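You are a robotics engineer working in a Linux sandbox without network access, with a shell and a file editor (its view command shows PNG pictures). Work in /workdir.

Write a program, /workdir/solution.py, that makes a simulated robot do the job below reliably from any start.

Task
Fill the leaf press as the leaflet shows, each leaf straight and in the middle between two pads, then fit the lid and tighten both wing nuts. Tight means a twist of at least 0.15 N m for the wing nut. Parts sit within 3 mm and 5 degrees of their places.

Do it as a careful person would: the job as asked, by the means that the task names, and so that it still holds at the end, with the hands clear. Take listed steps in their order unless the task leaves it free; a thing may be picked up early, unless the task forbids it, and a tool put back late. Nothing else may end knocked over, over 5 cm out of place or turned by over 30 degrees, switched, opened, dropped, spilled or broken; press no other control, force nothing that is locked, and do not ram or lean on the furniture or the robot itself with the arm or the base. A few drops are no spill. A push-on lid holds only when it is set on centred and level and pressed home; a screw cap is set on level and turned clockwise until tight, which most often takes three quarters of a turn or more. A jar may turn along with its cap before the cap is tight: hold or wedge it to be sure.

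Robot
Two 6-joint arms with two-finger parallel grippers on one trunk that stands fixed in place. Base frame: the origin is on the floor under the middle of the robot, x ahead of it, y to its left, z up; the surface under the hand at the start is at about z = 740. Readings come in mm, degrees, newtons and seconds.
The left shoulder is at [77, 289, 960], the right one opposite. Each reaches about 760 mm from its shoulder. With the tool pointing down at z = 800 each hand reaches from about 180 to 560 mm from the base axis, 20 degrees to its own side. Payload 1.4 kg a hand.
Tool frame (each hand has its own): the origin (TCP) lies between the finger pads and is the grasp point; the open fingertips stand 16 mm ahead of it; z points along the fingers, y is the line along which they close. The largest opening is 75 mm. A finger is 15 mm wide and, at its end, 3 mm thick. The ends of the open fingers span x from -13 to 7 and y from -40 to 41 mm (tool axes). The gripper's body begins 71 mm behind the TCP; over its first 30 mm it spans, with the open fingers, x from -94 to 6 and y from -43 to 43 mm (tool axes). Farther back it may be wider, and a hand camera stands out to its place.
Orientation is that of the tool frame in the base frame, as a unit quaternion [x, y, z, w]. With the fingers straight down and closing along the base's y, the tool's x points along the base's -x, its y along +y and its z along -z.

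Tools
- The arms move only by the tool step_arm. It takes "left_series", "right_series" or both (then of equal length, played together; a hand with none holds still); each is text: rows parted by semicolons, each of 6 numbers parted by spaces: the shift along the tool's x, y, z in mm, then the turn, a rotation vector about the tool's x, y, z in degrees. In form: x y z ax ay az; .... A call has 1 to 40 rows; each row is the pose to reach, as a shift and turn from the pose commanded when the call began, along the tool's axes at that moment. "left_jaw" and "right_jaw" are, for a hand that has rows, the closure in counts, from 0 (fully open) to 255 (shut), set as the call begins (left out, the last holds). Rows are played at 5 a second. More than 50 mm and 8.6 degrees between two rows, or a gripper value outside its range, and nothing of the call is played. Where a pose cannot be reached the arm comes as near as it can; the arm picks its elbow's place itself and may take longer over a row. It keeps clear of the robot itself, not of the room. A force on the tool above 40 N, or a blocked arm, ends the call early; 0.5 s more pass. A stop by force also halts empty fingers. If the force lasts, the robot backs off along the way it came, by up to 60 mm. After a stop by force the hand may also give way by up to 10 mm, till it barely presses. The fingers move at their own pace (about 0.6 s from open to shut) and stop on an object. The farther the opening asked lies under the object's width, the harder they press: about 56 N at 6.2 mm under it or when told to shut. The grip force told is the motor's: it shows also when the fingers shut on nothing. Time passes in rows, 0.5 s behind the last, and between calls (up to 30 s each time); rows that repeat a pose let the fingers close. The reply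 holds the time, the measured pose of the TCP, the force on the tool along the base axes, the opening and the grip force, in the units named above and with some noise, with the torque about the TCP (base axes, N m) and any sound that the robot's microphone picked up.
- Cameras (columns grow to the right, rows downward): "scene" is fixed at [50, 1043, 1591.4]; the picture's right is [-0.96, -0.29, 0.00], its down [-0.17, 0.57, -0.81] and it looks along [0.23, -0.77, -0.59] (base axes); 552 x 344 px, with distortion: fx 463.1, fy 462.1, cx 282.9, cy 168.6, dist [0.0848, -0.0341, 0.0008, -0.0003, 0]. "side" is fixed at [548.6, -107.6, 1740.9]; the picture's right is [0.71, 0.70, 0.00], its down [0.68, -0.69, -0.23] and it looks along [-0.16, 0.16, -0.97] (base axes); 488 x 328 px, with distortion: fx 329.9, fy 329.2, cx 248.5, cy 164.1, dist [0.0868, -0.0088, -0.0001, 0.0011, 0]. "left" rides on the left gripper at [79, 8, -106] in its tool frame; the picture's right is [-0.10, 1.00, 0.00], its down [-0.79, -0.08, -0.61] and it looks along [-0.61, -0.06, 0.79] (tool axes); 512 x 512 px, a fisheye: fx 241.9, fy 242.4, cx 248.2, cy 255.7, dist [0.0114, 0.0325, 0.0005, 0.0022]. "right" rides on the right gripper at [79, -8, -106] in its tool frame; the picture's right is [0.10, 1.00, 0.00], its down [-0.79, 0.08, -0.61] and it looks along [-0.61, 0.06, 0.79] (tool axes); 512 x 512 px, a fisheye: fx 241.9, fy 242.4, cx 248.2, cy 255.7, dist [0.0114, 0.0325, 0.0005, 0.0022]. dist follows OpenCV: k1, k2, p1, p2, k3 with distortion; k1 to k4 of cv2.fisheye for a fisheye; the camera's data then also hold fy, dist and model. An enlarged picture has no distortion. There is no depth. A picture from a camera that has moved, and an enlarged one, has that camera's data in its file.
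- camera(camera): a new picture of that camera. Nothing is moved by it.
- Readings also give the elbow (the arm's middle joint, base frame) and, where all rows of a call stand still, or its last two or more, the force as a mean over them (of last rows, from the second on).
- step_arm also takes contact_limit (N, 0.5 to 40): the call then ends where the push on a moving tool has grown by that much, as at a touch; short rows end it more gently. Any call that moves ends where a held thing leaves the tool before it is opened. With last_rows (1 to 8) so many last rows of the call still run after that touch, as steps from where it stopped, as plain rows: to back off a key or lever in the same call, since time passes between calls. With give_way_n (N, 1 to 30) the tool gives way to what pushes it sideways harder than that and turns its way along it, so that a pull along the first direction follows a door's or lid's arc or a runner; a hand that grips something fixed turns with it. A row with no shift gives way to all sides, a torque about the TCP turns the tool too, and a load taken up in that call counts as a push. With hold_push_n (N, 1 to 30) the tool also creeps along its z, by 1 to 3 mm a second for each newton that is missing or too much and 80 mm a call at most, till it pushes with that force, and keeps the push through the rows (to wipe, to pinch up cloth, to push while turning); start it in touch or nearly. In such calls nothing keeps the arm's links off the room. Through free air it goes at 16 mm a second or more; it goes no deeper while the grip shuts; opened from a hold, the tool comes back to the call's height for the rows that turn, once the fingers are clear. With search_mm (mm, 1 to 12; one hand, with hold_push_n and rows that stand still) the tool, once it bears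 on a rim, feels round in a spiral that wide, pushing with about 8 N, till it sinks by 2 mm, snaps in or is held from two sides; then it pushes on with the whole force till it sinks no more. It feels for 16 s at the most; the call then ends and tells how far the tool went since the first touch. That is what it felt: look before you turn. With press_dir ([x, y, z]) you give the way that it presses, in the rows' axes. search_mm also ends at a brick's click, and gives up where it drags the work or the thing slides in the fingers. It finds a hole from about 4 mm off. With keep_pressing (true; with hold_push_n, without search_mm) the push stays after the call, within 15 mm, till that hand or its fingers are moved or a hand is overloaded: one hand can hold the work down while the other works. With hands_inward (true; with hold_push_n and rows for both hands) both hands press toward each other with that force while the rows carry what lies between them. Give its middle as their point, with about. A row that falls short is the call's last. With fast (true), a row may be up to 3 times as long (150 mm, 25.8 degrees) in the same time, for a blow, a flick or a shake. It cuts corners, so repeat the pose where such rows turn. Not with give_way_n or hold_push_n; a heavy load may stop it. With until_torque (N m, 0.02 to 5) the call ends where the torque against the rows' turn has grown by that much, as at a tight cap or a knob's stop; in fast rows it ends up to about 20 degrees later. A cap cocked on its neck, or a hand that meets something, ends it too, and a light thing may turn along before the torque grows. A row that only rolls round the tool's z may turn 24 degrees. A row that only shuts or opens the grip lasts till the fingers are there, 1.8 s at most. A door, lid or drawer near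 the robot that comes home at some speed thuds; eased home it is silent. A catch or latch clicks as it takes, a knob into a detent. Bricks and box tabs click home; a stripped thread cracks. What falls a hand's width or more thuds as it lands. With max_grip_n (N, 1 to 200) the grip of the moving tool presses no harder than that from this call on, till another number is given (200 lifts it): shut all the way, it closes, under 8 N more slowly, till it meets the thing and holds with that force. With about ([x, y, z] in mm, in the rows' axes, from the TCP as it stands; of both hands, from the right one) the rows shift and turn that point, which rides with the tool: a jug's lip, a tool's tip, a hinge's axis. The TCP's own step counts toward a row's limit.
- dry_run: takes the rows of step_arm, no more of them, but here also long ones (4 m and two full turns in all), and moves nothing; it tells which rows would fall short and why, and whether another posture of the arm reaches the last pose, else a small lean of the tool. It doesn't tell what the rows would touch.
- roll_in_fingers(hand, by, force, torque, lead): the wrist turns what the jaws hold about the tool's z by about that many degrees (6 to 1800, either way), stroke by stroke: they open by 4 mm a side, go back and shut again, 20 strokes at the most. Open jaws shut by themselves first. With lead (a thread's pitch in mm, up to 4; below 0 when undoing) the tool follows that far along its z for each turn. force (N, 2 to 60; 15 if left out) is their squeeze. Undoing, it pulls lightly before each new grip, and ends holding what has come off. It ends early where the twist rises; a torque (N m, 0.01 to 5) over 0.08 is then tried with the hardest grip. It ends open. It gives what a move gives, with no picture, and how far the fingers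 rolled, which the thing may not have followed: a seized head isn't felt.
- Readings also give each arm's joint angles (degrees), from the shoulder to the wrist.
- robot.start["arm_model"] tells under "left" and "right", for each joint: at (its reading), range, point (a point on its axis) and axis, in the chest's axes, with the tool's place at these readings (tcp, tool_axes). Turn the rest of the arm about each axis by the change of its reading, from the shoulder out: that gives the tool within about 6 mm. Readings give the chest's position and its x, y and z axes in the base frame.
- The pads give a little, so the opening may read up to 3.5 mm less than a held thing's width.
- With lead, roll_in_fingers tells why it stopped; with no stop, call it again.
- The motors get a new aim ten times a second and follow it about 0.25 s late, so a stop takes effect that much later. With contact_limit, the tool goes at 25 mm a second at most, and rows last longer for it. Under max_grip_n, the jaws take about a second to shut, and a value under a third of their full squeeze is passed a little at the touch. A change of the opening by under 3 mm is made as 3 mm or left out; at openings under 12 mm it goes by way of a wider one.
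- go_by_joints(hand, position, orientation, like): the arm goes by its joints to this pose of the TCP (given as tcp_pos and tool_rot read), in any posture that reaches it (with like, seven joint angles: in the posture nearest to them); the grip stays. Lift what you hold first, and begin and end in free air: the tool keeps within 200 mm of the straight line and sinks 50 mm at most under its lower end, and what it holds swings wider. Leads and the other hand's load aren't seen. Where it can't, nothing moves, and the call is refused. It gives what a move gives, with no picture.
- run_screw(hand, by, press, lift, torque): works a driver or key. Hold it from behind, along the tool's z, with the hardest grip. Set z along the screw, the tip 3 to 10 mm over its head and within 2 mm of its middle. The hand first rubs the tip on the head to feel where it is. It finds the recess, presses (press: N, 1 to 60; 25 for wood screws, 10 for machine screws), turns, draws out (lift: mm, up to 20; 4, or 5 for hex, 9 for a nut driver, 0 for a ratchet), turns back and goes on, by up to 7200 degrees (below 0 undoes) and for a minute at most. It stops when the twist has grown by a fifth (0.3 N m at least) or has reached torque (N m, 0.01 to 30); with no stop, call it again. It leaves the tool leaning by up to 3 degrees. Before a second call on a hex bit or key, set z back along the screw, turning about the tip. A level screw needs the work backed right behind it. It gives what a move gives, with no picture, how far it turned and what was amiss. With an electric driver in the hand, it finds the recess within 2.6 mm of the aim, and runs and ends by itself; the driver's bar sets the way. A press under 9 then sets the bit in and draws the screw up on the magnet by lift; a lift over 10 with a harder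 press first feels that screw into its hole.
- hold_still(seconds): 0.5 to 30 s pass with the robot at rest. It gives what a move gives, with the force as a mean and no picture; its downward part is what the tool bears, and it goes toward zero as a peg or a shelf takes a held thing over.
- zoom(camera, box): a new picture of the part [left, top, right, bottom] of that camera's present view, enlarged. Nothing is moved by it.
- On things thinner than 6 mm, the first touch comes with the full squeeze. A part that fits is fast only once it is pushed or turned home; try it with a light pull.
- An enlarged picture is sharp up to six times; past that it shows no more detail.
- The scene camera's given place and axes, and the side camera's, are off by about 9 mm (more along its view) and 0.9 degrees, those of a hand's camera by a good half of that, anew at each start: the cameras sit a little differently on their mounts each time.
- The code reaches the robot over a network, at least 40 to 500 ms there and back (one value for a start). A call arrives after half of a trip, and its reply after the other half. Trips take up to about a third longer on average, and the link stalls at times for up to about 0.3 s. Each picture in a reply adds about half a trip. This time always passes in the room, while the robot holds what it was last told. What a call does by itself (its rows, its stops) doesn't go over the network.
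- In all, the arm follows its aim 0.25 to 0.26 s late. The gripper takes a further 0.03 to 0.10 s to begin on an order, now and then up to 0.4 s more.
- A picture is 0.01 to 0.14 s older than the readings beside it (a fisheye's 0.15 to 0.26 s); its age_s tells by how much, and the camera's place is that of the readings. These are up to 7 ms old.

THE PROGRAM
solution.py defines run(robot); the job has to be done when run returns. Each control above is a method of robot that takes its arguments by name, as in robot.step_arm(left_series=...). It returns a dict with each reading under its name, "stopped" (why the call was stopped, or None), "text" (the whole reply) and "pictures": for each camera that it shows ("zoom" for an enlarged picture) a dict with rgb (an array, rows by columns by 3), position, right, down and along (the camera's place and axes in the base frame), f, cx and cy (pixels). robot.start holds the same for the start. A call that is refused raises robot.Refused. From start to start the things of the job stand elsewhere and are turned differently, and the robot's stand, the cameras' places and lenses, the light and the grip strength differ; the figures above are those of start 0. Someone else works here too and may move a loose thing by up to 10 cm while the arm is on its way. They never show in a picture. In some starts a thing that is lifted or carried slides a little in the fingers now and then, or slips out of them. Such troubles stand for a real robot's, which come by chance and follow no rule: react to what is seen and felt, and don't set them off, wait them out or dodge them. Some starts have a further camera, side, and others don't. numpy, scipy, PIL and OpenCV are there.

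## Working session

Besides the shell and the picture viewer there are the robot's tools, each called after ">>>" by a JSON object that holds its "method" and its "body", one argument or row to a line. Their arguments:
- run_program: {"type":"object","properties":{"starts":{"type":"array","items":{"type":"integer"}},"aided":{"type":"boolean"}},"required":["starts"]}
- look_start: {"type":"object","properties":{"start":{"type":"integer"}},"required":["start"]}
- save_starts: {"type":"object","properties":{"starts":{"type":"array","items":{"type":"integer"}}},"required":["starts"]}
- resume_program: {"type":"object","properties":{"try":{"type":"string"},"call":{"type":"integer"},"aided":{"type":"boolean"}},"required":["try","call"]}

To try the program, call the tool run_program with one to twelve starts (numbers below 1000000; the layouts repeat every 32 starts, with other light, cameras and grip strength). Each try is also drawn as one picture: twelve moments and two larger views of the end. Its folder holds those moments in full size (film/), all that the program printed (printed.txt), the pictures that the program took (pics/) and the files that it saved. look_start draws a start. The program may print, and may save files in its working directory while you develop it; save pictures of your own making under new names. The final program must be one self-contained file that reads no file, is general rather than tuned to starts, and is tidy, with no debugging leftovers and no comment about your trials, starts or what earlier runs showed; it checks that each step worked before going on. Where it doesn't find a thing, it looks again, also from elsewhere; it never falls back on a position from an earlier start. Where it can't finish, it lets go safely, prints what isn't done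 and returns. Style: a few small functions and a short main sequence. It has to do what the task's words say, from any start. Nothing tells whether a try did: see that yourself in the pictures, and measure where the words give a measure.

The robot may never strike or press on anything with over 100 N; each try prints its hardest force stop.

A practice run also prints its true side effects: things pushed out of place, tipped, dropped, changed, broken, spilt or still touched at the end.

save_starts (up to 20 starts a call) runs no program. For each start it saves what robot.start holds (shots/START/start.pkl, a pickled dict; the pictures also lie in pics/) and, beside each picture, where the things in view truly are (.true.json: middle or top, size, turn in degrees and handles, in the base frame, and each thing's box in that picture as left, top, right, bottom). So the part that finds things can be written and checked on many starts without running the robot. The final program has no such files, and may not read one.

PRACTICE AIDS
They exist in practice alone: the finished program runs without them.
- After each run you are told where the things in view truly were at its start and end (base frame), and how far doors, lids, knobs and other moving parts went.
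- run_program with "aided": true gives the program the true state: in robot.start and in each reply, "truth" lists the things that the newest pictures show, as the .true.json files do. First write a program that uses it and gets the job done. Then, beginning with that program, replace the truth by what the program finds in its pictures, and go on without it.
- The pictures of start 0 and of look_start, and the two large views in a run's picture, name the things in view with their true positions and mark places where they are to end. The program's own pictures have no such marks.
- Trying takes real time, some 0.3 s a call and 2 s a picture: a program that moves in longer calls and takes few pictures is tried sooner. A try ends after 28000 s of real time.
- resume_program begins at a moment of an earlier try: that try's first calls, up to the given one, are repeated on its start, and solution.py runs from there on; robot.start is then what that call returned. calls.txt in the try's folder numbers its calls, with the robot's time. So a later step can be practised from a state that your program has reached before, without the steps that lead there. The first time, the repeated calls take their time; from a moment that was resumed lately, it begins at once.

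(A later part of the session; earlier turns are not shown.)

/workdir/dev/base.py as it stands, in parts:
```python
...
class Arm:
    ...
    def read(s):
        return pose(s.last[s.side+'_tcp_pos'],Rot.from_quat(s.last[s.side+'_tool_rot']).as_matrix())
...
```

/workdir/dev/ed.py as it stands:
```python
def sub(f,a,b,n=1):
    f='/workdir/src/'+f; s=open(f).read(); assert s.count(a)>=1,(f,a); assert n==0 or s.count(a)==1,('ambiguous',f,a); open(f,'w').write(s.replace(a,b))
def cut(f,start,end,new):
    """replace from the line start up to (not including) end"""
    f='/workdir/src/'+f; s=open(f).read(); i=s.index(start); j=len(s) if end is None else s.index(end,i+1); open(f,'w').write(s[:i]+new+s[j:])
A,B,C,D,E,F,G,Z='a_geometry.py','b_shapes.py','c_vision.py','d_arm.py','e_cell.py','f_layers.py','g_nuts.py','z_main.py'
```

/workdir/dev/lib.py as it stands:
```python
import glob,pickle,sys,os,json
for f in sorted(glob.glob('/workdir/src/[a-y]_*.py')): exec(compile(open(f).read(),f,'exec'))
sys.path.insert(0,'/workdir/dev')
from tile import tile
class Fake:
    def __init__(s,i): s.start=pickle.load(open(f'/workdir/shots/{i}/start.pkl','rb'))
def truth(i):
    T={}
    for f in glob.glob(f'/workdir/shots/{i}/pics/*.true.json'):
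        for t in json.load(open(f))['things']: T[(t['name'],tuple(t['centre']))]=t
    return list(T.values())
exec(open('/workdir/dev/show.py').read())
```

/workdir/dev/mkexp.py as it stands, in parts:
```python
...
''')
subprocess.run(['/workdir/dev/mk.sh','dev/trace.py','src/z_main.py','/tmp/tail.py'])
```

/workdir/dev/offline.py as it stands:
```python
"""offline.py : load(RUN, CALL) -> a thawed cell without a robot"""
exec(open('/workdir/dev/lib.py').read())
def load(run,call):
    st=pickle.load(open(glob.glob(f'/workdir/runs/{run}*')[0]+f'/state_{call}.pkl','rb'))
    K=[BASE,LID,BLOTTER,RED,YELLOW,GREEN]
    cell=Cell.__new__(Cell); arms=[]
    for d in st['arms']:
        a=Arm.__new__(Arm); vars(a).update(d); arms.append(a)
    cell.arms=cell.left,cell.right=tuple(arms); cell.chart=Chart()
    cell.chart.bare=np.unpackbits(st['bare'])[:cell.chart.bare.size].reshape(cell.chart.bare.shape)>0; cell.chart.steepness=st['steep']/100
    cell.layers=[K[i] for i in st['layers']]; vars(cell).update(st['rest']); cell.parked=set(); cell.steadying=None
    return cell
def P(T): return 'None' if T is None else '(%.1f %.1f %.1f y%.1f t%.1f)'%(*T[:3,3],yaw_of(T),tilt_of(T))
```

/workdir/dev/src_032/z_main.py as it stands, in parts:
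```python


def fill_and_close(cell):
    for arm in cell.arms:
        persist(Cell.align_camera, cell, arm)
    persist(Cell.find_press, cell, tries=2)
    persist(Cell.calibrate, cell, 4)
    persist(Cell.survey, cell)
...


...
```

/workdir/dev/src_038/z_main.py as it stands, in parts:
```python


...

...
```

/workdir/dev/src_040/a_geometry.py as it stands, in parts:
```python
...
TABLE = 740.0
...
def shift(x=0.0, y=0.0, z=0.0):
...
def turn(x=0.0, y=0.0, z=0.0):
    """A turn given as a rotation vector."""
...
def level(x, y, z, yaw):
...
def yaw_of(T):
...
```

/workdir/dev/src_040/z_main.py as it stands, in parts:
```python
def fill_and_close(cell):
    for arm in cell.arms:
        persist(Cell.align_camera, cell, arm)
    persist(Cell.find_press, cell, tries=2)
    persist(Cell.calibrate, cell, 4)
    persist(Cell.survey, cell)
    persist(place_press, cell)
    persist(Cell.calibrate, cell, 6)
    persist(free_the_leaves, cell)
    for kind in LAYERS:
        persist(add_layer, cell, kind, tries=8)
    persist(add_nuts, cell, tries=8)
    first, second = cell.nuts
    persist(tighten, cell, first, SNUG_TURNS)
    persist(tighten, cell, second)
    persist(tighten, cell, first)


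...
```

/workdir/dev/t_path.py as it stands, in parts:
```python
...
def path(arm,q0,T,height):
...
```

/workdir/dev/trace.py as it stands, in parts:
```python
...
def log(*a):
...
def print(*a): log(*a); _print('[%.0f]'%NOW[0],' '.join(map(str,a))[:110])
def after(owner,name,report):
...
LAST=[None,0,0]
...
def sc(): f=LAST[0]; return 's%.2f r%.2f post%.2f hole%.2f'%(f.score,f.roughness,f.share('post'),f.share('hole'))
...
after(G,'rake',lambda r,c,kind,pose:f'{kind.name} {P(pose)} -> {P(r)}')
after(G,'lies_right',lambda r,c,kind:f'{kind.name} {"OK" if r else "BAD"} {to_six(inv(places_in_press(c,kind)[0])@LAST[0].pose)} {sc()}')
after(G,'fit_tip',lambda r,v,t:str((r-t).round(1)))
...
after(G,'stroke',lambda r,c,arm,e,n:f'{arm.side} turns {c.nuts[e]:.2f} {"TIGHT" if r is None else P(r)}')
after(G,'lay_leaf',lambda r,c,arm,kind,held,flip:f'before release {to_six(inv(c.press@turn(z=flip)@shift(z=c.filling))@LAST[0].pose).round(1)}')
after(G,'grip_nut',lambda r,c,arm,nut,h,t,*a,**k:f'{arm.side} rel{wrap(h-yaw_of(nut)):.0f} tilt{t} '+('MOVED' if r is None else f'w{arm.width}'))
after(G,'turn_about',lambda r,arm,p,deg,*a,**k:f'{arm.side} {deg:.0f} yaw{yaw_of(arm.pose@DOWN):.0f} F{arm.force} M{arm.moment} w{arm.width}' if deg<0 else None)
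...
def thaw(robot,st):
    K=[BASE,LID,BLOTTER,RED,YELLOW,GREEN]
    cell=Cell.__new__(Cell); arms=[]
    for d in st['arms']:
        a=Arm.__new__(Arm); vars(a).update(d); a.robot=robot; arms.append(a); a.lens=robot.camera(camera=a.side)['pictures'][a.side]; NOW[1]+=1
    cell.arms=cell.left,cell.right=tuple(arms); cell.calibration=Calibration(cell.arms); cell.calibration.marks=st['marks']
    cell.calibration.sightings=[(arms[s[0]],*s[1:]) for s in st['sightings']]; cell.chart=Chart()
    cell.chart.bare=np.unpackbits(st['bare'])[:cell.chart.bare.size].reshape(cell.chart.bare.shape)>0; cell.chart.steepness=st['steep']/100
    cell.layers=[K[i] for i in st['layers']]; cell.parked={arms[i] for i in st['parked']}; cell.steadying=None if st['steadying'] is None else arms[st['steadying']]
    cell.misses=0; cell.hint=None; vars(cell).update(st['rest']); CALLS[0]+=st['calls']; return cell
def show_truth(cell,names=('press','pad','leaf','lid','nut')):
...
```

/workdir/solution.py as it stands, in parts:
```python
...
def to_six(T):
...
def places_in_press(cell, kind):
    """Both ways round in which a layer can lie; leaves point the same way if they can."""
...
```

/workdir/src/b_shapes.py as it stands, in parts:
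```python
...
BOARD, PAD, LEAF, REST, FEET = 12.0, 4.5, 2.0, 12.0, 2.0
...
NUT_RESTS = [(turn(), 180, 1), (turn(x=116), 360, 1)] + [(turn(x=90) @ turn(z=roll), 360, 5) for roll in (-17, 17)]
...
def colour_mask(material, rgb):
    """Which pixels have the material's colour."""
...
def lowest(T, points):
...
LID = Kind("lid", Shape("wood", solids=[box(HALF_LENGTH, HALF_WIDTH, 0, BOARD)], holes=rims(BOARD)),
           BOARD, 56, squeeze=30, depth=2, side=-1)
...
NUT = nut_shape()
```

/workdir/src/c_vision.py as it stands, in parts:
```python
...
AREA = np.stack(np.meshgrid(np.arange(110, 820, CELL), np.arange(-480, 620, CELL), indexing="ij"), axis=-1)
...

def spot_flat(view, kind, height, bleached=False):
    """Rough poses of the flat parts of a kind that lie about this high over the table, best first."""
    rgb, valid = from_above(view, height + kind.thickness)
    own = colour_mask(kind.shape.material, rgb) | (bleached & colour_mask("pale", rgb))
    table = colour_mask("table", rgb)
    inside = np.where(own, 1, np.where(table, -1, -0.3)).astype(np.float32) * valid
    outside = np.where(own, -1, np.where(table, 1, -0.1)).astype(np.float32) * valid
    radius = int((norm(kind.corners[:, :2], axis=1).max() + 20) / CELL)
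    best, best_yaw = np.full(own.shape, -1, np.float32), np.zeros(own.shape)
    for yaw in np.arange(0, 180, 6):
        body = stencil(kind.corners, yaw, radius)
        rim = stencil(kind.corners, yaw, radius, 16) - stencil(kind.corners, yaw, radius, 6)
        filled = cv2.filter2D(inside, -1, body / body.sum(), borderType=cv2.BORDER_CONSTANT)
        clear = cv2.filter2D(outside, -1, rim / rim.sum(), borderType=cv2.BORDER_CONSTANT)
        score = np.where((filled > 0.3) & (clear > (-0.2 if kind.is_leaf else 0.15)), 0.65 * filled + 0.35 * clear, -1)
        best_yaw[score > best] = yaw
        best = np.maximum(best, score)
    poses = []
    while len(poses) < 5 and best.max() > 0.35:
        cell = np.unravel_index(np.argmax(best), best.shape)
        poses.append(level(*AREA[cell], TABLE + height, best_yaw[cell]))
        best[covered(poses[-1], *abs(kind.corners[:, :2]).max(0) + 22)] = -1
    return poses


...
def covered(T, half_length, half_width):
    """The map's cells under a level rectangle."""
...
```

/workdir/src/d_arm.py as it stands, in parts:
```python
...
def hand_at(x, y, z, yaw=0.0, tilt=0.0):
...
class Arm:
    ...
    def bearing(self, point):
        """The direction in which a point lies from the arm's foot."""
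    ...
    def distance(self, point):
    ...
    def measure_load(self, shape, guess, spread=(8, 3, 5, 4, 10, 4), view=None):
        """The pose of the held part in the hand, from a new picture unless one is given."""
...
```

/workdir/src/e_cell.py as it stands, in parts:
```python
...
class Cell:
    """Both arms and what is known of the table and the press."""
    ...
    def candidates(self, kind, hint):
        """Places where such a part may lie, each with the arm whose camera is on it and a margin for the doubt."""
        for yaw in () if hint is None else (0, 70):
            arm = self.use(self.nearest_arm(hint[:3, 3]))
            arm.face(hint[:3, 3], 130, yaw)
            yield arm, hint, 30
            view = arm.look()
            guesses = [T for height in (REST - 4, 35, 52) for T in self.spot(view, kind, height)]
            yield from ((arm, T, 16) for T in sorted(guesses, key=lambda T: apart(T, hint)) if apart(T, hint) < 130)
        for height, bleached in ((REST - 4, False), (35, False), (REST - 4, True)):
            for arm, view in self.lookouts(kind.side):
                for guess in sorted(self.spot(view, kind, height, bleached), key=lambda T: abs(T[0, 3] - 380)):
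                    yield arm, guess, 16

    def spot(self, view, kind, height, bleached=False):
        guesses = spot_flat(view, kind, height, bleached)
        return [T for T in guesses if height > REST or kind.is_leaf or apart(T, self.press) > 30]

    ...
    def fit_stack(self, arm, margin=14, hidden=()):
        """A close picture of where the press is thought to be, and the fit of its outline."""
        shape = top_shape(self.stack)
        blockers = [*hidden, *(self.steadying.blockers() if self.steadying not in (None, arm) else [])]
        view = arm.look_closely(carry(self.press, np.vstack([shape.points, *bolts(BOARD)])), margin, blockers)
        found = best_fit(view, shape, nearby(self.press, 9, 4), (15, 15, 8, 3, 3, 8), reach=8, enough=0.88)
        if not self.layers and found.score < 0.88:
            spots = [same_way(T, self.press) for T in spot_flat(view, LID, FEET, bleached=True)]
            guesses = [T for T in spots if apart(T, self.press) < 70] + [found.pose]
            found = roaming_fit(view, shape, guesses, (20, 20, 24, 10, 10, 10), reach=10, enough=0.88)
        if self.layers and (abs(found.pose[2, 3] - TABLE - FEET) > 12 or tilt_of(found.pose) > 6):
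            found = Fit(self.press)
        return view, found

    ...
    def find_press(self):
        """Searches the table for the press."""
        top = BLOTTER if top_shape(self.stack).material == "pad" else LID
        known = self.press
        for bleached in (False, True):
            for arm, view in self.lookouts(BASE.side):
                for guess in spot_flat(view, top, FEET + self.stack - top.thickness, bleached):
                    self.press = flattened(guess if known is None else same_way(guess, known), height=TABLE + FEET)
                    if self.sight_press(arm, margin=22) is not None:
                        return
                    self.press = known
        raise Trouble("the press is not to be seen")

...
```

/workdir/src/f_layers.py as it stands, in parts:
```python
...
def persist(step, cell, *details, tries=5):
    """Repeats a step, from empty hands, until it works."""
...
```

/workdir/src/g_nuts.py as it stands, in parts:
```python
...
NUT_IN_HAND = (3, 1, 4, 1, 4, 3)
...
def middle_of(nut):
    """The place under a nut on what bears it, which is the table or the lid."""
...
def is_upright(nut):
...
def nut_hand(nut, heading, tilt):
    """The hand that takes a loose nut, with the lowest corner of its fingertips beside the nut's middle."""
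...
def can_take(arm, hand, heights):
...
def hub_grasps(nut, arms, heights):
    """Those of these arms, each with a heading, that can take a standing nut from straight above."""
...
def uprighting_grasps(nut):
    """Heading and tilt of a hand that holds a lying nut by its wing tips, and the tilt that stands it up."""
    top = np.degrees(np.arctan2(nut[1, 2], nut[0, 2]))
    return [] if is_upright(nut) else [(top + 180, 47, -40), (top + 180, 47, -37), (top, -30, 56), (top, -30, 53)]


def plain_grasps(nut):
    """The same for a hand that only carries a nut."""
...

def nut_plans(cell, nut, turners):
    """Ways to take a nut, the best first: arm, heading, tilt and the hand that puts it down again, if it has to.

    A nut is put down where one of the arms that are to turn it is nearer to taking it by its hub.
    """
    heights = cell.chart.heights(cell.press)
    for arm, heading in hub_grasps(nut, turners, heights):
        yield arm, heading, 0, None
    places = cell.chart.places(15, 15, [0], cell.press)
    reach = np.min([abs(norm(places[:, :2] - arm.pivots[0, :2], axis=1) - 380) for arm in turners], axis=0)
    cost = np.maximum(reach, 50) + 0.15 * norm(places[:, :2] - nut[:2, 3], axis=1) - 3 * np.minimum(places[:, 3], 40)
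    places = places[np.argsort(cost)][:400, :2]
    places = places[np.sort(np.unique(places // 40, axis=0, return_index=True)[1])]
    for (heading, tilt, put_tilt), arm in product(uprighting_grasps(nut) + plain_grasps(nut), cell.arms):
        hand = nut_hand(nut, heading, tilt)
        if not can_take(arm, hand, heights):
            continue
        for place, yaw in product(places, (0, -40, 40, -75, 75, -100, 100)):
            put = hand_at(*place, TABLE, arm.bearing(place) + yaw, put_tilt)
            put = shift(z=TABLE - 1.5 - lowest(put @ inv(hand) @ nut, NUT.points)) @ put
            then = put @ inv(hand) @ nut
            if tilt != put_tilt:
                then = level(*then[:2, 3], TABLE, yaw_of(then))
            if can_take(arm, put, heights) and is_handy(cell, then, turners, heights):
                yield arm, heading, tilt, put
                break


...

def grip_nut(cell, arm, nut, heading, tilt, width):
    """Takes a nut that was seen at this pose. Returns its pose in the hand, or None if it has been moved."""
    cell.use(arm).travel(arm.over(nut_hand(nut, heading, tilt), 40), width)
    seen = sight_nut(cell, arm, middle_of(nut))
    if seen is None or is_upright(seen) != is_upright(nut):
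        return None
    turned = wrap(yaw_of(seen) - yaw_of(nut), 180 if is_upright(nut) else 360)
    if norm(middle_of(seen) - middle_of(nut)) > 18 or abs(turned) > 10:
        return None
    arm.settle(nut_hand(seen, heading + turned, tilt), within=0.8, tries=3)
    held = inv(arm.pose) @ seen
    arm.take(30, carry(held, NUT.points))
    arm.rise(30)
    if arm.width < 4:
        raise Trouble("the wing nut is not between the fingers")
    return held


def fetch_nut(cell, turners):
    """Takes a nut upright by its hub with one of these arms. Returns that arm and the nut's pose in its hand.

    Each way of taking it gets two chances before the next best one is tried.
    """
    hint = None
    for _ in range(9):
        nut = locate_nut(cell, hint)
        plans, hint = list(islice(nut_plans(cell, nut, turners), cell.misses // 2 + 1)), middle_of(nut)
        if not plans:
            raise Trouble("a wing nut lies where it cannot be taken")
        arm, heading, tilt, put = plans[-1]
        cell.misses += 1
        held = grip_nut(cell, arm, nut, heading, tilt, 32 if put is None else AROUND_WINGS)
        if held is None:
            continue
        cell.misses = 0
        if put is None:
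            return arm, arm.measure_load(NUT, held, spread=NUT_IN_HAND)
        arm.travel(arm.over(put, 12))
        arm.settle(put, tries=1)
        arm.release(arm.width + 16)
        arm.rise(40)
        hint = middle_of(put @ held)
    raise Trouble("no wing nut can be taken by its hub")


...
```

```bash
cd /workdir && python - <<'EOF'
exec(open('/workdir/dev/ed.py').read())
sub(C,'''def spot_flat(view, kind, height, bleached=False):
    """Rough poses of the flat parts of a kind that lie about this high over the table, best first."""''','''def spot_flat(view, kind, height, tinge=None):
    """Rough poses of the flat parts of a kind that lie about this high over the table, best first.

    tinge is a second colour that the light may have given them.
    """''')
sub(C,'(bleached & colour_mask("pale", rgb))','colour_mask(tinge or kind.shape.material, rgb)')
sub(E,'for height, bleached in ((REST - 4, False), (35, False), (REST - 4, True)):','for height, tinge in ((REST - 4, None), (35, None), (REST - 4, "pale"), (REST - 4, "pad")):')
sub(E,'self.spot(view, kind, height, bleached)','self.spot(view, kind, height, tinge)')
sub(E,'def spot(self, view, kind, height, bleached=False):\n        guesses = spot_flat(view, kind, height, bleached)','def spot(self, view, kind, height, tinge=None):\n        guesses = spot_flat(view, kind, height, tinge)')
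sub(E,'spot_flat(view, LID, FEET, bleached=True)','spot_flat(view, LID, FEET, "pad")')
sub(E,'for bleached in (False, True):','for tinge in (None, "pad", "pale"):')
sub(E,'top.thickness, bleached)','top.thickness, tinge)')

cut(G,"def nut_plans(cell, nut, turners):","def grip_nut(",'''def nut_places(cell, nut, turners):
    """Bare places for a nut, the handiest first. Where it has been put already it has not got any further."""
    places = cell.chart.places(15, 15, [0], cell.press)
    reach = np.min([abs(norm(places[:, :2] - arm.pivots[0, :2], axis=1) - 380) for arm in turners], axis=0)
    cost = np.maximum(reach, 50) + 0.15 * norm(places[:, :2] - nut[:2, 3], axis=1) - 3 * np.minimum(places[:, 3], 40)
    for used in cell.used_places:
        cost += 150 * (norm(places[:, :2] - used, axis=1) < 35)
    places = places[np.argsort(cost), :2]
    return places[np.sort(np.unique(places // 30, axis=0, return_index=True)[1])]


def put_downs(arm, nut, grasp, places, heights):
    """The hands with which this arm can set a nut down from a grasp, each with the pose in which the nut then rests."""
    heading, tilt, put_tilt = grasp
    held = inv(nut_hand(nut, heading, tilt)) @ nut
    for place, yaw in product(places, (0, -35, 35, -65, 65, -95, 95)):
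        put = hand_at(*place, TABLE, arm.bearing(place) + yaw, put_tilt)
        put = shift(z=TABLE - 1.5 - lowest(put @ held, NUT.points)) @ put
        if arm.distance(place) < 600 and can_take(arm, put, heights):
            then = put @ held
            yield put, then if tilt == put_tilt else level(*then[:2, 3], TABLE, yaw_of(then))


def nut_plans(cell, nut, turners):
    """Ways to take a nut, the best first: arm, heading, tilt and the hand that puts it down again, if it has to.

    A nut is put down where one of the arms that are to turn it is a step nearer to taking it by its hub.
    """
    def moves(grasps, handy):
        for grasp, arm in product(grasps, cell.arms):
            if can_take(arm, nut_hand(nut, *grasp[:2]), heights):
                puts = (put for put, then in put_downs(arm, nut, grasp, places, heights) if handy(then))
                yield from ((arm, *grasp[:2], put) for put in islice(puts, 1))

    def can_upright(then, doubt):
        return any(all(can_take(arm, nut_hand(then, heading + skew, tilt), heights) for skew in (-doubt, doubt, 0))
                   for arm, way in uprighters for heading, tilt, _ in [uprighting_grasps(then)[way]])

    heights, places = cell.chart.heights(cell.press), nut_places(cell, nut, turners)
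    yield from ((arm, heading, 0, None) for arm, heading in hub_grasps(nut, turners, heights))
    grasps = plain_grasps(nut) if is_upright(nut) else uprighting_grasps(nut)
    yield from moves(grasps, lambda then: hub_grasps(then, turners, heights))
    if not is_upright(nut):
        yield from moves(grasps, lambda then: True)
        uprighters = [(arm, way) for way, arm in product((1, 3), cell.arms)
                      if any(put_downs(arm, nut, grasps[way], places, heights))]
        for doubt in (18, 8, 0):
            yield from moves(plain_grasps(nut), lambda then: can_upright(then, doubt))


''')
sub(G,"""    return [] if is_upright(nut) else [(top + 180, 47, -40), (top + 180, 47, -37), (top, -30, 56), (top, -30, 53)]""","""    return [(top + 180, 47, -40), (top + 180, 47, -37), (top, -30, 56), (top, -30, 53)]""")
sub(G,"""        if put is None:
            return arm, arm.measure_load(NUT, held, spread=NUT_IN_HAND)
""","""        if put is None:
            cell.used_places = []
            return arm, arm.measure_load(NUT, held, spread=NUT_IN_HAND)
""")
sub(G,"""        hint = middle_of(put @ held)
""","""        hint = middle_of(put @ held)
        cell.used_places.append(hint[:2])
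""")
EOF
cat > /tmp/n2.py <<'EOF'
exec(open('/workdir/dev/offline.py').read())
import time,re
rng=np.random.default_rng(int(sys.argv[2]) if len(sys.argv)>2 else 0)
def fresh(cell,start):
    T=truth(start%32); bare=cell.chart.bare.copy()
    for t in T:
        if re.search('blotting|leaf$|lid|nut',t['name']):
            bare|=covered(level(*t['centre'],t['yaw']),t['size'][0]/2+14,t['size'][1]/2+14)&(AREA[...,0]<660)
    for t in T:
        if 'rest' in t['name']:
            bare&=~covered(level(*t['centre'],t['yaw']),t['size'][0]/2+4,t['size'][1]/2+4)
    cell.chart.bare=bare
    return [t for t in T if 'nut' in t['name']]
def lying(x,y,yaw,third=False):
    nut=level(x,y,0,yaw)@(NUT_RESTS[2][0] if third else turn(x=116)); return shift(z=TABLE-lowest(nut,NUT.points))@nut
for d in sorted(glob.glob('/workdir/runs/'+sys.argv[1])):
    m=re.search(r'DONE add_layer lid call (\d+)',open(d+'/log.txt').read())
    if not m: continue
    cell=load(os.path.basename(d),int(m.group(1))); cell.misses=0
    start=int(d.split('start')[1]); nuts=fresh(cell,start)
    for t in nuts:
        for turner in cell.arms:
            cell.used_places=[]
            nut=lying(*t['centre'][:2],rng.uniform(-180,180)); s=''; t0=time.time()
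            for k in range(8):
                p=next(nut_plans(cell,nut,[turner]),None)
                if p is None: s+=' NONE'; break
                arm,h,tilt,put=p
                if put is None: s+=' OK'; break
                then=put@inv(nut_hand(nut,h,tilt))@nut
                x,y=then[:2,3]+rng.normal(0,4,2)
                up=is_upright(then)
                s+=' %s%s%d(%d,%d)'%(arm.side[0],'U' if up and not is_upright(nut) else 'p',tilt,x,y)
                nut=level(x,y,TABLE,yaw_of(then)+rng.normal(0,5)) if up else lying(x,y,yaw_of(then)+rng.normal(0,10))
                cell.used_places.append(np.array([x,y]))
            print(start,t['centre'][:2],turner.side[0],s,'%.0fs'%(time.time()-t0),flush=True)
EOF
(timeout 500 python /tmp/n2.py '040_start6*' > /tmp/a.txt 2>&1 &) ; timeout 500 python /tmp/n2.py '040_start10[0-3]' > /tmp/b.txt 2>&1; sleep 5; cat /tmp/a.txt /tmp/b.txt
```

```text
60 [486.0, 237.0] l  lp0(480,198) lp47(459,174) lp47(455,140) lp0(412,129) lp-30(441,90) lp0(366,191) lp-30(407,175) lp0(402,251) 4s
60 [486.0, 237.0] r  lp-30(316,-138) rp0(355,-153) rp-30(422,-153) rp0(492,-225) rp47(463,-237) rp0(497,-182) rp47(460,-177) rp0(439,-254) 4s
60 [603.0, 83.0] l  lp35(442,113) lp-30(417,137) lp0(371,188) lp0(368,232) lp-30(401,207) lp-30(451,214) lp0(462,175) lp47(423,240) 5s
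60 [603.0, 83.0] r  lp35(335,-153) rp-30(430,-154) rp0(394,-173) rp-30(467,-176) rp0(488,-201) rp47(467,-235) rp0(356,-165) rp-30(502,-163) 3s
62 [603.0, 103.0] l  lp35(513,87) rp47(441,-2) rp35(513,3) lp47(486,57) lp0(524,93) rp47(322,-287) rp0(363,-265) rp-30(289,-130) 32s
62 [603.0, 103.0] r  lp35(486,76) rp47(475,-270) rp0(493,-303) rp47(464,-311) rp0(429,-346) rp-30(426,-305) rp0(379,-310) rp-30(403,-279) 4s
62 [538.0, -8.0] l  rp35(316,-281) rp-30(488,69) lp0(533,86) lp20(352,165) lp47(477,34) lp20(381,170) lp47(544,167) lp20(516,9) 41s
62 [538.0, -8.0] r  rp35(474,-258) rp47(437,-267) rp47(410,-287) rp0(453,-311) rp47(430,-338) rp0(453,-367) rp-30(443,-394) rp0(488,-337) 3s
63 [505.0, 118.0] l  lp0(461,154) lp-30(436,163) lp0(457,199) rp47(297,-148) lp0(399,190) rp47(337,-150) lp0(385,40) lp-30(406,67) 5s
63 [505.0, 118.0] r  lp0(317,-141) rp-30(360,-150) rp0(390,-152) rp-30(390,-195) rp0(399,-233) rp47(427,-209) rp0(468,-176) rp47(377,-263) 3s
63 [588.0, 141.0] l  lp20(475,184) lp47(454,166) lp-30(423,152) lp0(394,189) rp47(295,-158) rp0(368,41) lp-30(385,75) lp0(367,231) 5s
100 [504.0, 72.0] l  lp0(350,110) lp47(344,301) lp0(435,298) lp47(405,257) lp0(430,284) lp47(344,340) lp0(385,117) lp47(435,18) 31s
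100 [504.0, 72.0] r  lp0(428,285) lp0(362,267) rp47(386,-295) rp0(379,-340) rp-30(406,-367) rp0(457,-378) rp47(441,-327) rp0(499,-322) 11s
100 [628.0, -50.0] l  rp47(353,-296) rp-30(432,106) lp0(444,285) lp47(344,295) lp0(429,322) lp47(414,262) lp47(429,17) lp35(514,54) 14s
100 [628.0, -50.0] r  rp47(473,-379) rp-30(463,-349) rp0(439,-312) rp-30(404,-303) rp0(394,-374) rp0(434,-383) rp-30(425,-343) rp0(489,-314) 3s
101 [618.0, 239.0] l  lp35(485,246) lp47(452,248) lp0(430,199) lp-30(452,168) lp0(481,199) lp47(454,129) lp-30(424,117) lp0(371,221) 5s
101 [618.0, 239.0] r  lp47(402,18) lp47(414,42) lp0(295,-134) rp-30(377,-170) rp0(359,-207) rp-30(394,-252) rp0(462,-240) rp47(437,-180) 4s
101 [506.0, 90.0] l  lp0(482,218) lp47(461,187) lp-30(432,161) lp-30(454,124) lp0(460,244) lp47(459,277) lp0(445,305) lp47(483,314) 5s
101 [506.0, 90.0] r  lp0(411,12) lp47(407,46) rp35(461,-151) rp47(439,-179) rp0(482,-198) rp47(453,-228) rp0(394,-162) rp-30(391,-205) 4s
102 [536.0, 138.0] l  lp47(468,166) lp-30(458,196) lp0(476,239) lp-30(445,248) lp0(407,259) lp-30(420,132) lp0(382,236) lp-30(439,98) 5s
102 [536.0, 138.0] r  lp0(317,-141) rp-30(368,-168) rp0(401,-172) rp47(393,-214) rp0(379,-266) rp-30(390,-301) rp0(448,-310) rp47(438,-284) 3s
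102 [597.0, 88.0] l  lp35(486,224) lp47(464,206) lp0(437,165) lp-30(437,122) lp-30(418,84) lp0(412,249) lp-30(451,260) lp0(487,266) 5s
102 [597.0, 88.0] r  lp35(418,-163) rp47(453,-175) rp0(450,-208) lp47(408,12) lp0(445,11) lp47(412,49) lp0(309,-138) rp-30(373,-170) 4s
103 [489.0, 179.0] l  lp0(469,171) lp0(436,139) lp-30(439,95) lp0(370,196) lp-30(420,202) lp0(411,249) lp-30(457,250) lp0(477,232) 3s
103 [489.0, 179.0] r  lp0(419,130) rp47(416,-206) rp0(463,-217) rp47(428,-235) rp0(476,-264) rp47(449,-287) rp0(380,-237) rp0(366,-182) 4s
103 [596.0, 179.0] l  lp47(489,211) lp0(477,187) lp47(450,216) lp0(430,176) lp-30(431,132) rp47(408,50) lp0(407,81) lp-30(455,100) 3s
103 [596.0, 179.0] r  lp47(411,-19) rp0(411,-203) rp-30(410,-235) rp0(459,-243) rp47(454,-281) rp0(489,-209) rp47(422,-272) rp0(364,-261) 3s
```

```bash
cd /workdir && sed -i 's/up=is_upright(then)/up=tilt_of(then)<50/' /tmp/n2.py && (timeout 560 python /tmp/n2.py '040_start[5-9]?' > /tmp/a.txt 2>&1 &) ; timeout 500 python /tmp/n2.py '040_start10?' > /tmp/b.txt 2>&1; sleep 15; cat /tmp/a.txt /tmp/b.txt
```

```text
57 [671.0, 206.0] l  lp47(550,242) lU47(456,138) OK 3s
57 [671.0, 206.0] r  lp47(508,238) lU-30(478,-84) OK 7s
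57 [552.0, 52.0] l  rp35(345,-31) rU-30(459,119) OK 2s
57 [552.0, 52.0] r  lU47(475,58) lp0(380,-92) OK 4s
60 [486.0, 237.0] l  lp0(481,192) lU47(438,195) OK 1s
60 [486.0, 237.0] r  lp0(316,212) lU-30(325,-140) OK 3s
60 [603.0, 83.0] l  lp35(450,114) lp0(458,146) lU47(476,184) OK 2s
60 [603.0, 83.0] r  lp35(340,-162) rU-30(424,-152) OK 1s
62 [603.0, 103.0] l  lp35(348,159) lU47(486,78) lp0(466,155) OK 10s
62 [603.0, 103.0] r  lp35(547,18) lU47(285,94) OK 8s
62 [538.0, -8.0] l  rp35(515,13) lp20(513,5) lU-30(470,176) OK 10s
62 [538.0, -8.0] r  rp20(506,-310) rU47(469,-300) OK 2s
63 [505.0, 118.0] l  lU47(449,120) OK 0s
66 [566.0, 43.0] r  lp35(389,-131) rp47(389,-315) rp0(414,-351) rp47(388,-382) rp0(445,-322) rp47(358,-406) rp0(419,-420) rp47(346,-362) 4s
66 [556.0, -32.0] l  rp20(264,221) rp47(307,-63) lp0(401,118) lp47(433,84) lp0(460,116) lp47(469,74) lp0(454,152) lp47(514,168) 11s
66 [556.0, -32.0] r  lp47(260,91) lp20(390,-133) rp47(387,-316) rp0(429,-333) rp47(375,-381) rp0(419,-394) rp47(349,-412) rp0(333,-347) 6s
100 [504.0, 72.0] l  lp0(350,110) lU47(344,301) OK 6s
100 [504.0, 72.0] r  lp0(358,266) lU47(448,-12) OK 7s
100 [628.0, -50.0] l  rp47(355,-298) rU-30(439,109) OK 3s
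100 [628.0, -50.0] r  lU47(445,-1) OK 1s
101 [618.0, 239.0] l  lU47(477,239) OK 1s
101 [618.0, 239.0] r  lp35(435,-153) rU-30(467,-177) OK 1s
101 [506.0, 90.0] l  lp0(455,113) lU47(415,119) OK 1s
101 [506.0, 90.0] r  lp0(418,7) lU47(416,54) OK 1s
102 [536.0, 138.0] l  lp20(463,158) lU-30(434,126) OK 1s
102 [536.0, 138.0] r  lp20(304,-157) rU-30(368,-158) OK 1s
102 [597.0, 88.0] l  lU47(458,153) OK 0s
102 [597.0, 88.0] r  lU-30(416,-148) OK 0s
103 [489.0, 179.0] l  lU47(468,190) OK 1s
103 [489.0, 179.0] r  lU-30(412,-24) OK 0s
103 [596.0, 179.0] l  lp20(481,219) lU47(456,195) OK 1s
103 [596.0, 179.0] r  lp20(401,28) lU47(414,-24) OK 1s
104 [578.0, 48.0] l  lU47(453,127) OK 0s
104 [578.0, 48.0] r  lp35(573,67) rU47(439,-280) OK 2s
104 [660.0, 39.0] l  lp47(520,147) lp0(370,180) lp0(380,218) lU-30(482,214) OK 5s
104 [660.0, 39.0] r  lp47(556,100) rU47(440,-282) OK 1s
105 [521.0, 236.0] l  lU47(475,244) OK 0s
105 [521.0, 236.0] r  lp0(308,-119) rU-30(359,-137) OK 1s
105 [523.0, 139.0] l  lU-30(477,156) OK 0s
105 [523.0, 139.0] r  lU47(358,59) OK 1s
```

```bash
cd /workdir && pkill -f n2.py; python - <<'EOF'
exec(open('/workdir/dev/ed.py').read())
sub(Z,"""    persist(add_nuts, cell, tries=8)
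""","""    persist(Cell.survey, cell)
    persist(add_nuts, cell, tries=8)
""")
EOF
(timeout 560 python /tmp/n2.py '039_start*' 1 > /tmp/a2.txt 2>&1 &) ; timeout 400 python /tmp/n2.py '038_start*' 2 > /tmp/b2.txt 2>&1; sleep 20; cat /tmp/a2.txt /tmp/b2.txt
```

```text
54 [649.0, 105.0] l  lp47(493,221) lU47(464,215) OK 2s
54 [649.0, 105.0] r  lp35(389,-179) rU47(419,-200) OK 1s
54 [494.0, 14.0] l  rp0(317,-169) rU47(285,-157) OK 5s
54 [494.0, 14.0] r  rp0(484,-188) rU47(440,-198) OK 1s
55 [501.0, 183.0] l  lp0(474,199) lU47(437,201) OK 1s
55 [501.0, 183.0] r  lp0(369,-24) lU47(378,2) OK 1s
55 [535.0, 111.0] l  lU47(457,152) OK 1s
55 [535.0, 111.0] r  lp0(380,-26) rU47(378,-212) OK 2s
56 [495.0, 281.0] l  lU47(463,289) OK 0s
56 [495.0, 281.0] r  lp0(309,-120) rU-30(423,-129) OK 1s
56 [591.0, 142.0] l  lU47(469,174) OK 0s
56 [591.0, 142.0] r  lp20(339,-136) rU-30(390,-221) OK 1s
57 [671.0, 206.0] l  lp47(546,237) lU47(457,139) OK 5s
57 [671.0, 206.0] r  lp35(540,-61) lU47(476,56) lp0(371,-86) OK 4s
57 [552.0, 52.0] l  lU47(457,140) OK 0s
57 [552.0, 52.0] r  rp35(502,-284) rU47(465,-293) OK 1s
58 [612.0, 93.0] l  lp35(462,144) lU-30(458,185) OK 1s
58 [612.0, 93.0] r  lU47(388,6) OK 0s
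58 [524.0, 154.0] l  lU47(471,170) OK 0s
58 [524.0, 154.0] r  lU47(390,13) OK 1s
59 [516.0, 192.0] l  lU47(473,183) OK 0s
59 [516.0, 192.0] r  lU47(380,33) OK 0s
59 [454.0, 113.0] l  lp0(455,189) lU-30(422,182) OK 3s
59 [454.0, 113.0] r  lp0(299,-122) rU47(284,-187) OK 1s
62 [603.0, 103.0] l  lp35(488,76) rU47(439,8) rp35(321,103) OK 7s
62 [603.0, 103.0] r  rU47(486,-271) OK 0s
62 [538.0, -8.0] l  lU47(488,70) lp0(457,160) OK 2s
62 [538.0, -8.0] r  lp20(553,18) lU47(287,87) OK 3s
66 [566.0, 43.0] l  lp35(452,139) lU47(436,72) OK 1s
66 [566.0, 43.0] r  lU47(258,89) OK 0s
66 [556.0, -32.0] l  lU47(438,80) OK 0s
66 [556.0, -32.0] r  lp35(295,62) lU-30(299,119) OK 2s
83 [478.0, 209.0] l  lU47(481,206) OK 0s
83 [478.0, 209.0] r  lU47(359,44) OK 0s
83 [450.0, 87.0] l  lp0(450,132) lU-30(424,142) OK 1s
83 [450.0, 87.0] r  lp0(350,33) rU47(317,-159) OK 1s
14 [616.0, 102.0] l  lU47(456,135) OK 0s
14 [616.0, 102.0] r  lp35(370,-205) rU-30(404,-228) OK 1s
14 [625.0, 17.0] l  lU47(437,93) OK 0s
14 [625.0, 17.0] r  rp47(409,-238) rU-30(441,-256) OK 1s
15 [497.0, 130.0] l  lp0(436,95) lU-30(440,118) OK 1s
15 [497.0, 130.0] r  lp0(376,61) lU47(380,98) OK 1s
15 [542.0, 162.0] l  lp0(437,95) lU-30(433,132) OK 1s
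15 [542.0, 162.0] r  lp0(385,42) lU47(382,70) OK 2s
16 [563.0, 122.0] l  lp20(430,71) lU-30(435,152) OK 2s
16 [563.0, 122.0] r  lp20(444,48) lU-30(437,-65) OK 2s
16 [605.0, 100.0] l  lp35(546,37) lU47(443,97) OK 5s
16 [605.0, 100.0] r  lp35(313,-231) rU-30(388,-249) OK 1s
21 [485.0, 223.0] l  lp0(483,230) lU47(452,242) OK 1s
21 [485.0, 223.0] r  lp0(358,-7) lU47(394,-6) OK 1s
21 [477.0, 129.0] l  lU47(458,142) OK 1s
21 [477.0, 129.0] r  lU47(365,-15) OK 0s
4 [504.0, 72.0] l  lp0(349,109) lU47(349,309) OK 3s
4 [504.0, 72.0] r  lp20(488,-45) lU47(444,-1) OK 2s
4 [628.0, -50.0] l  rp47(357,-300) rU-30(448,108) OK 2s
4 [628.0, -50.0] r  rp35(502,-287) rU47(477,-318) OK 1s
7 [489.0, 179.0] l  lU-30(472,178) OK 0s
7 [489.0, 179.0] r  lp0(415,133) rU47(426,-207) OK 2s
7 [596.0, 179.0] l  lp20(479,220) lU47(450,237) OK 1s
7 [596.0, 179.0] r  lp20(457,-32) lU47(402,-20) OK 1s
9 [521.0, 236.0] l  lp0(482,250) lU47(463,285) OK 1s
9 [521.0, 236.0] r  lp0(380,49) lU-30(388,-129) OK 1s
9 [523.0, 139.0] l  lp0(479,161) lU47(452,144) OK 1s
9 [523.0, 139.0] r  lp0(361,-130) rU47(372,-153) OK 1s
```

```bash
cd /workdir && python - <<'EOF'
s=open('dev/trace.py').read()
s=s.replace("""@LAST[0].pose).round(1)}')
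after(G,'grip_nut'""","""@LAST[0].pose).round(1)} topoff {c.top_offset.round(1)} flip {flip}')
after(G,'grip_nut'""")
s=s.replace("""{to_six(inv(places_in_press(c,kind)[0])@LAST[0].pose)} {sc()}')""","""{to_six(inv(places_in_press(c,kind)[0])@LAST[0].pose)} {sc()} topoff {c.top_offset.round(1)}')""")
s=s.replace("cell.misses=0; cell.hint=None;","cell.misses=0; cell.hint=None; cell.used_places=[]; cell.top_offset=np.zeros(2);")
open('dev/trace.py','w').write(s)
EOF
dev/mk.sh src/z_main.py && python dev/names.py solution.py; dev/mk.sh dev/trace.py src/z_main.py && grep -c topoff solution.py; rm -rf dev/src_042; cp -r src dev/src_042
```

```text
undefined set()
unused []
long []
2
```

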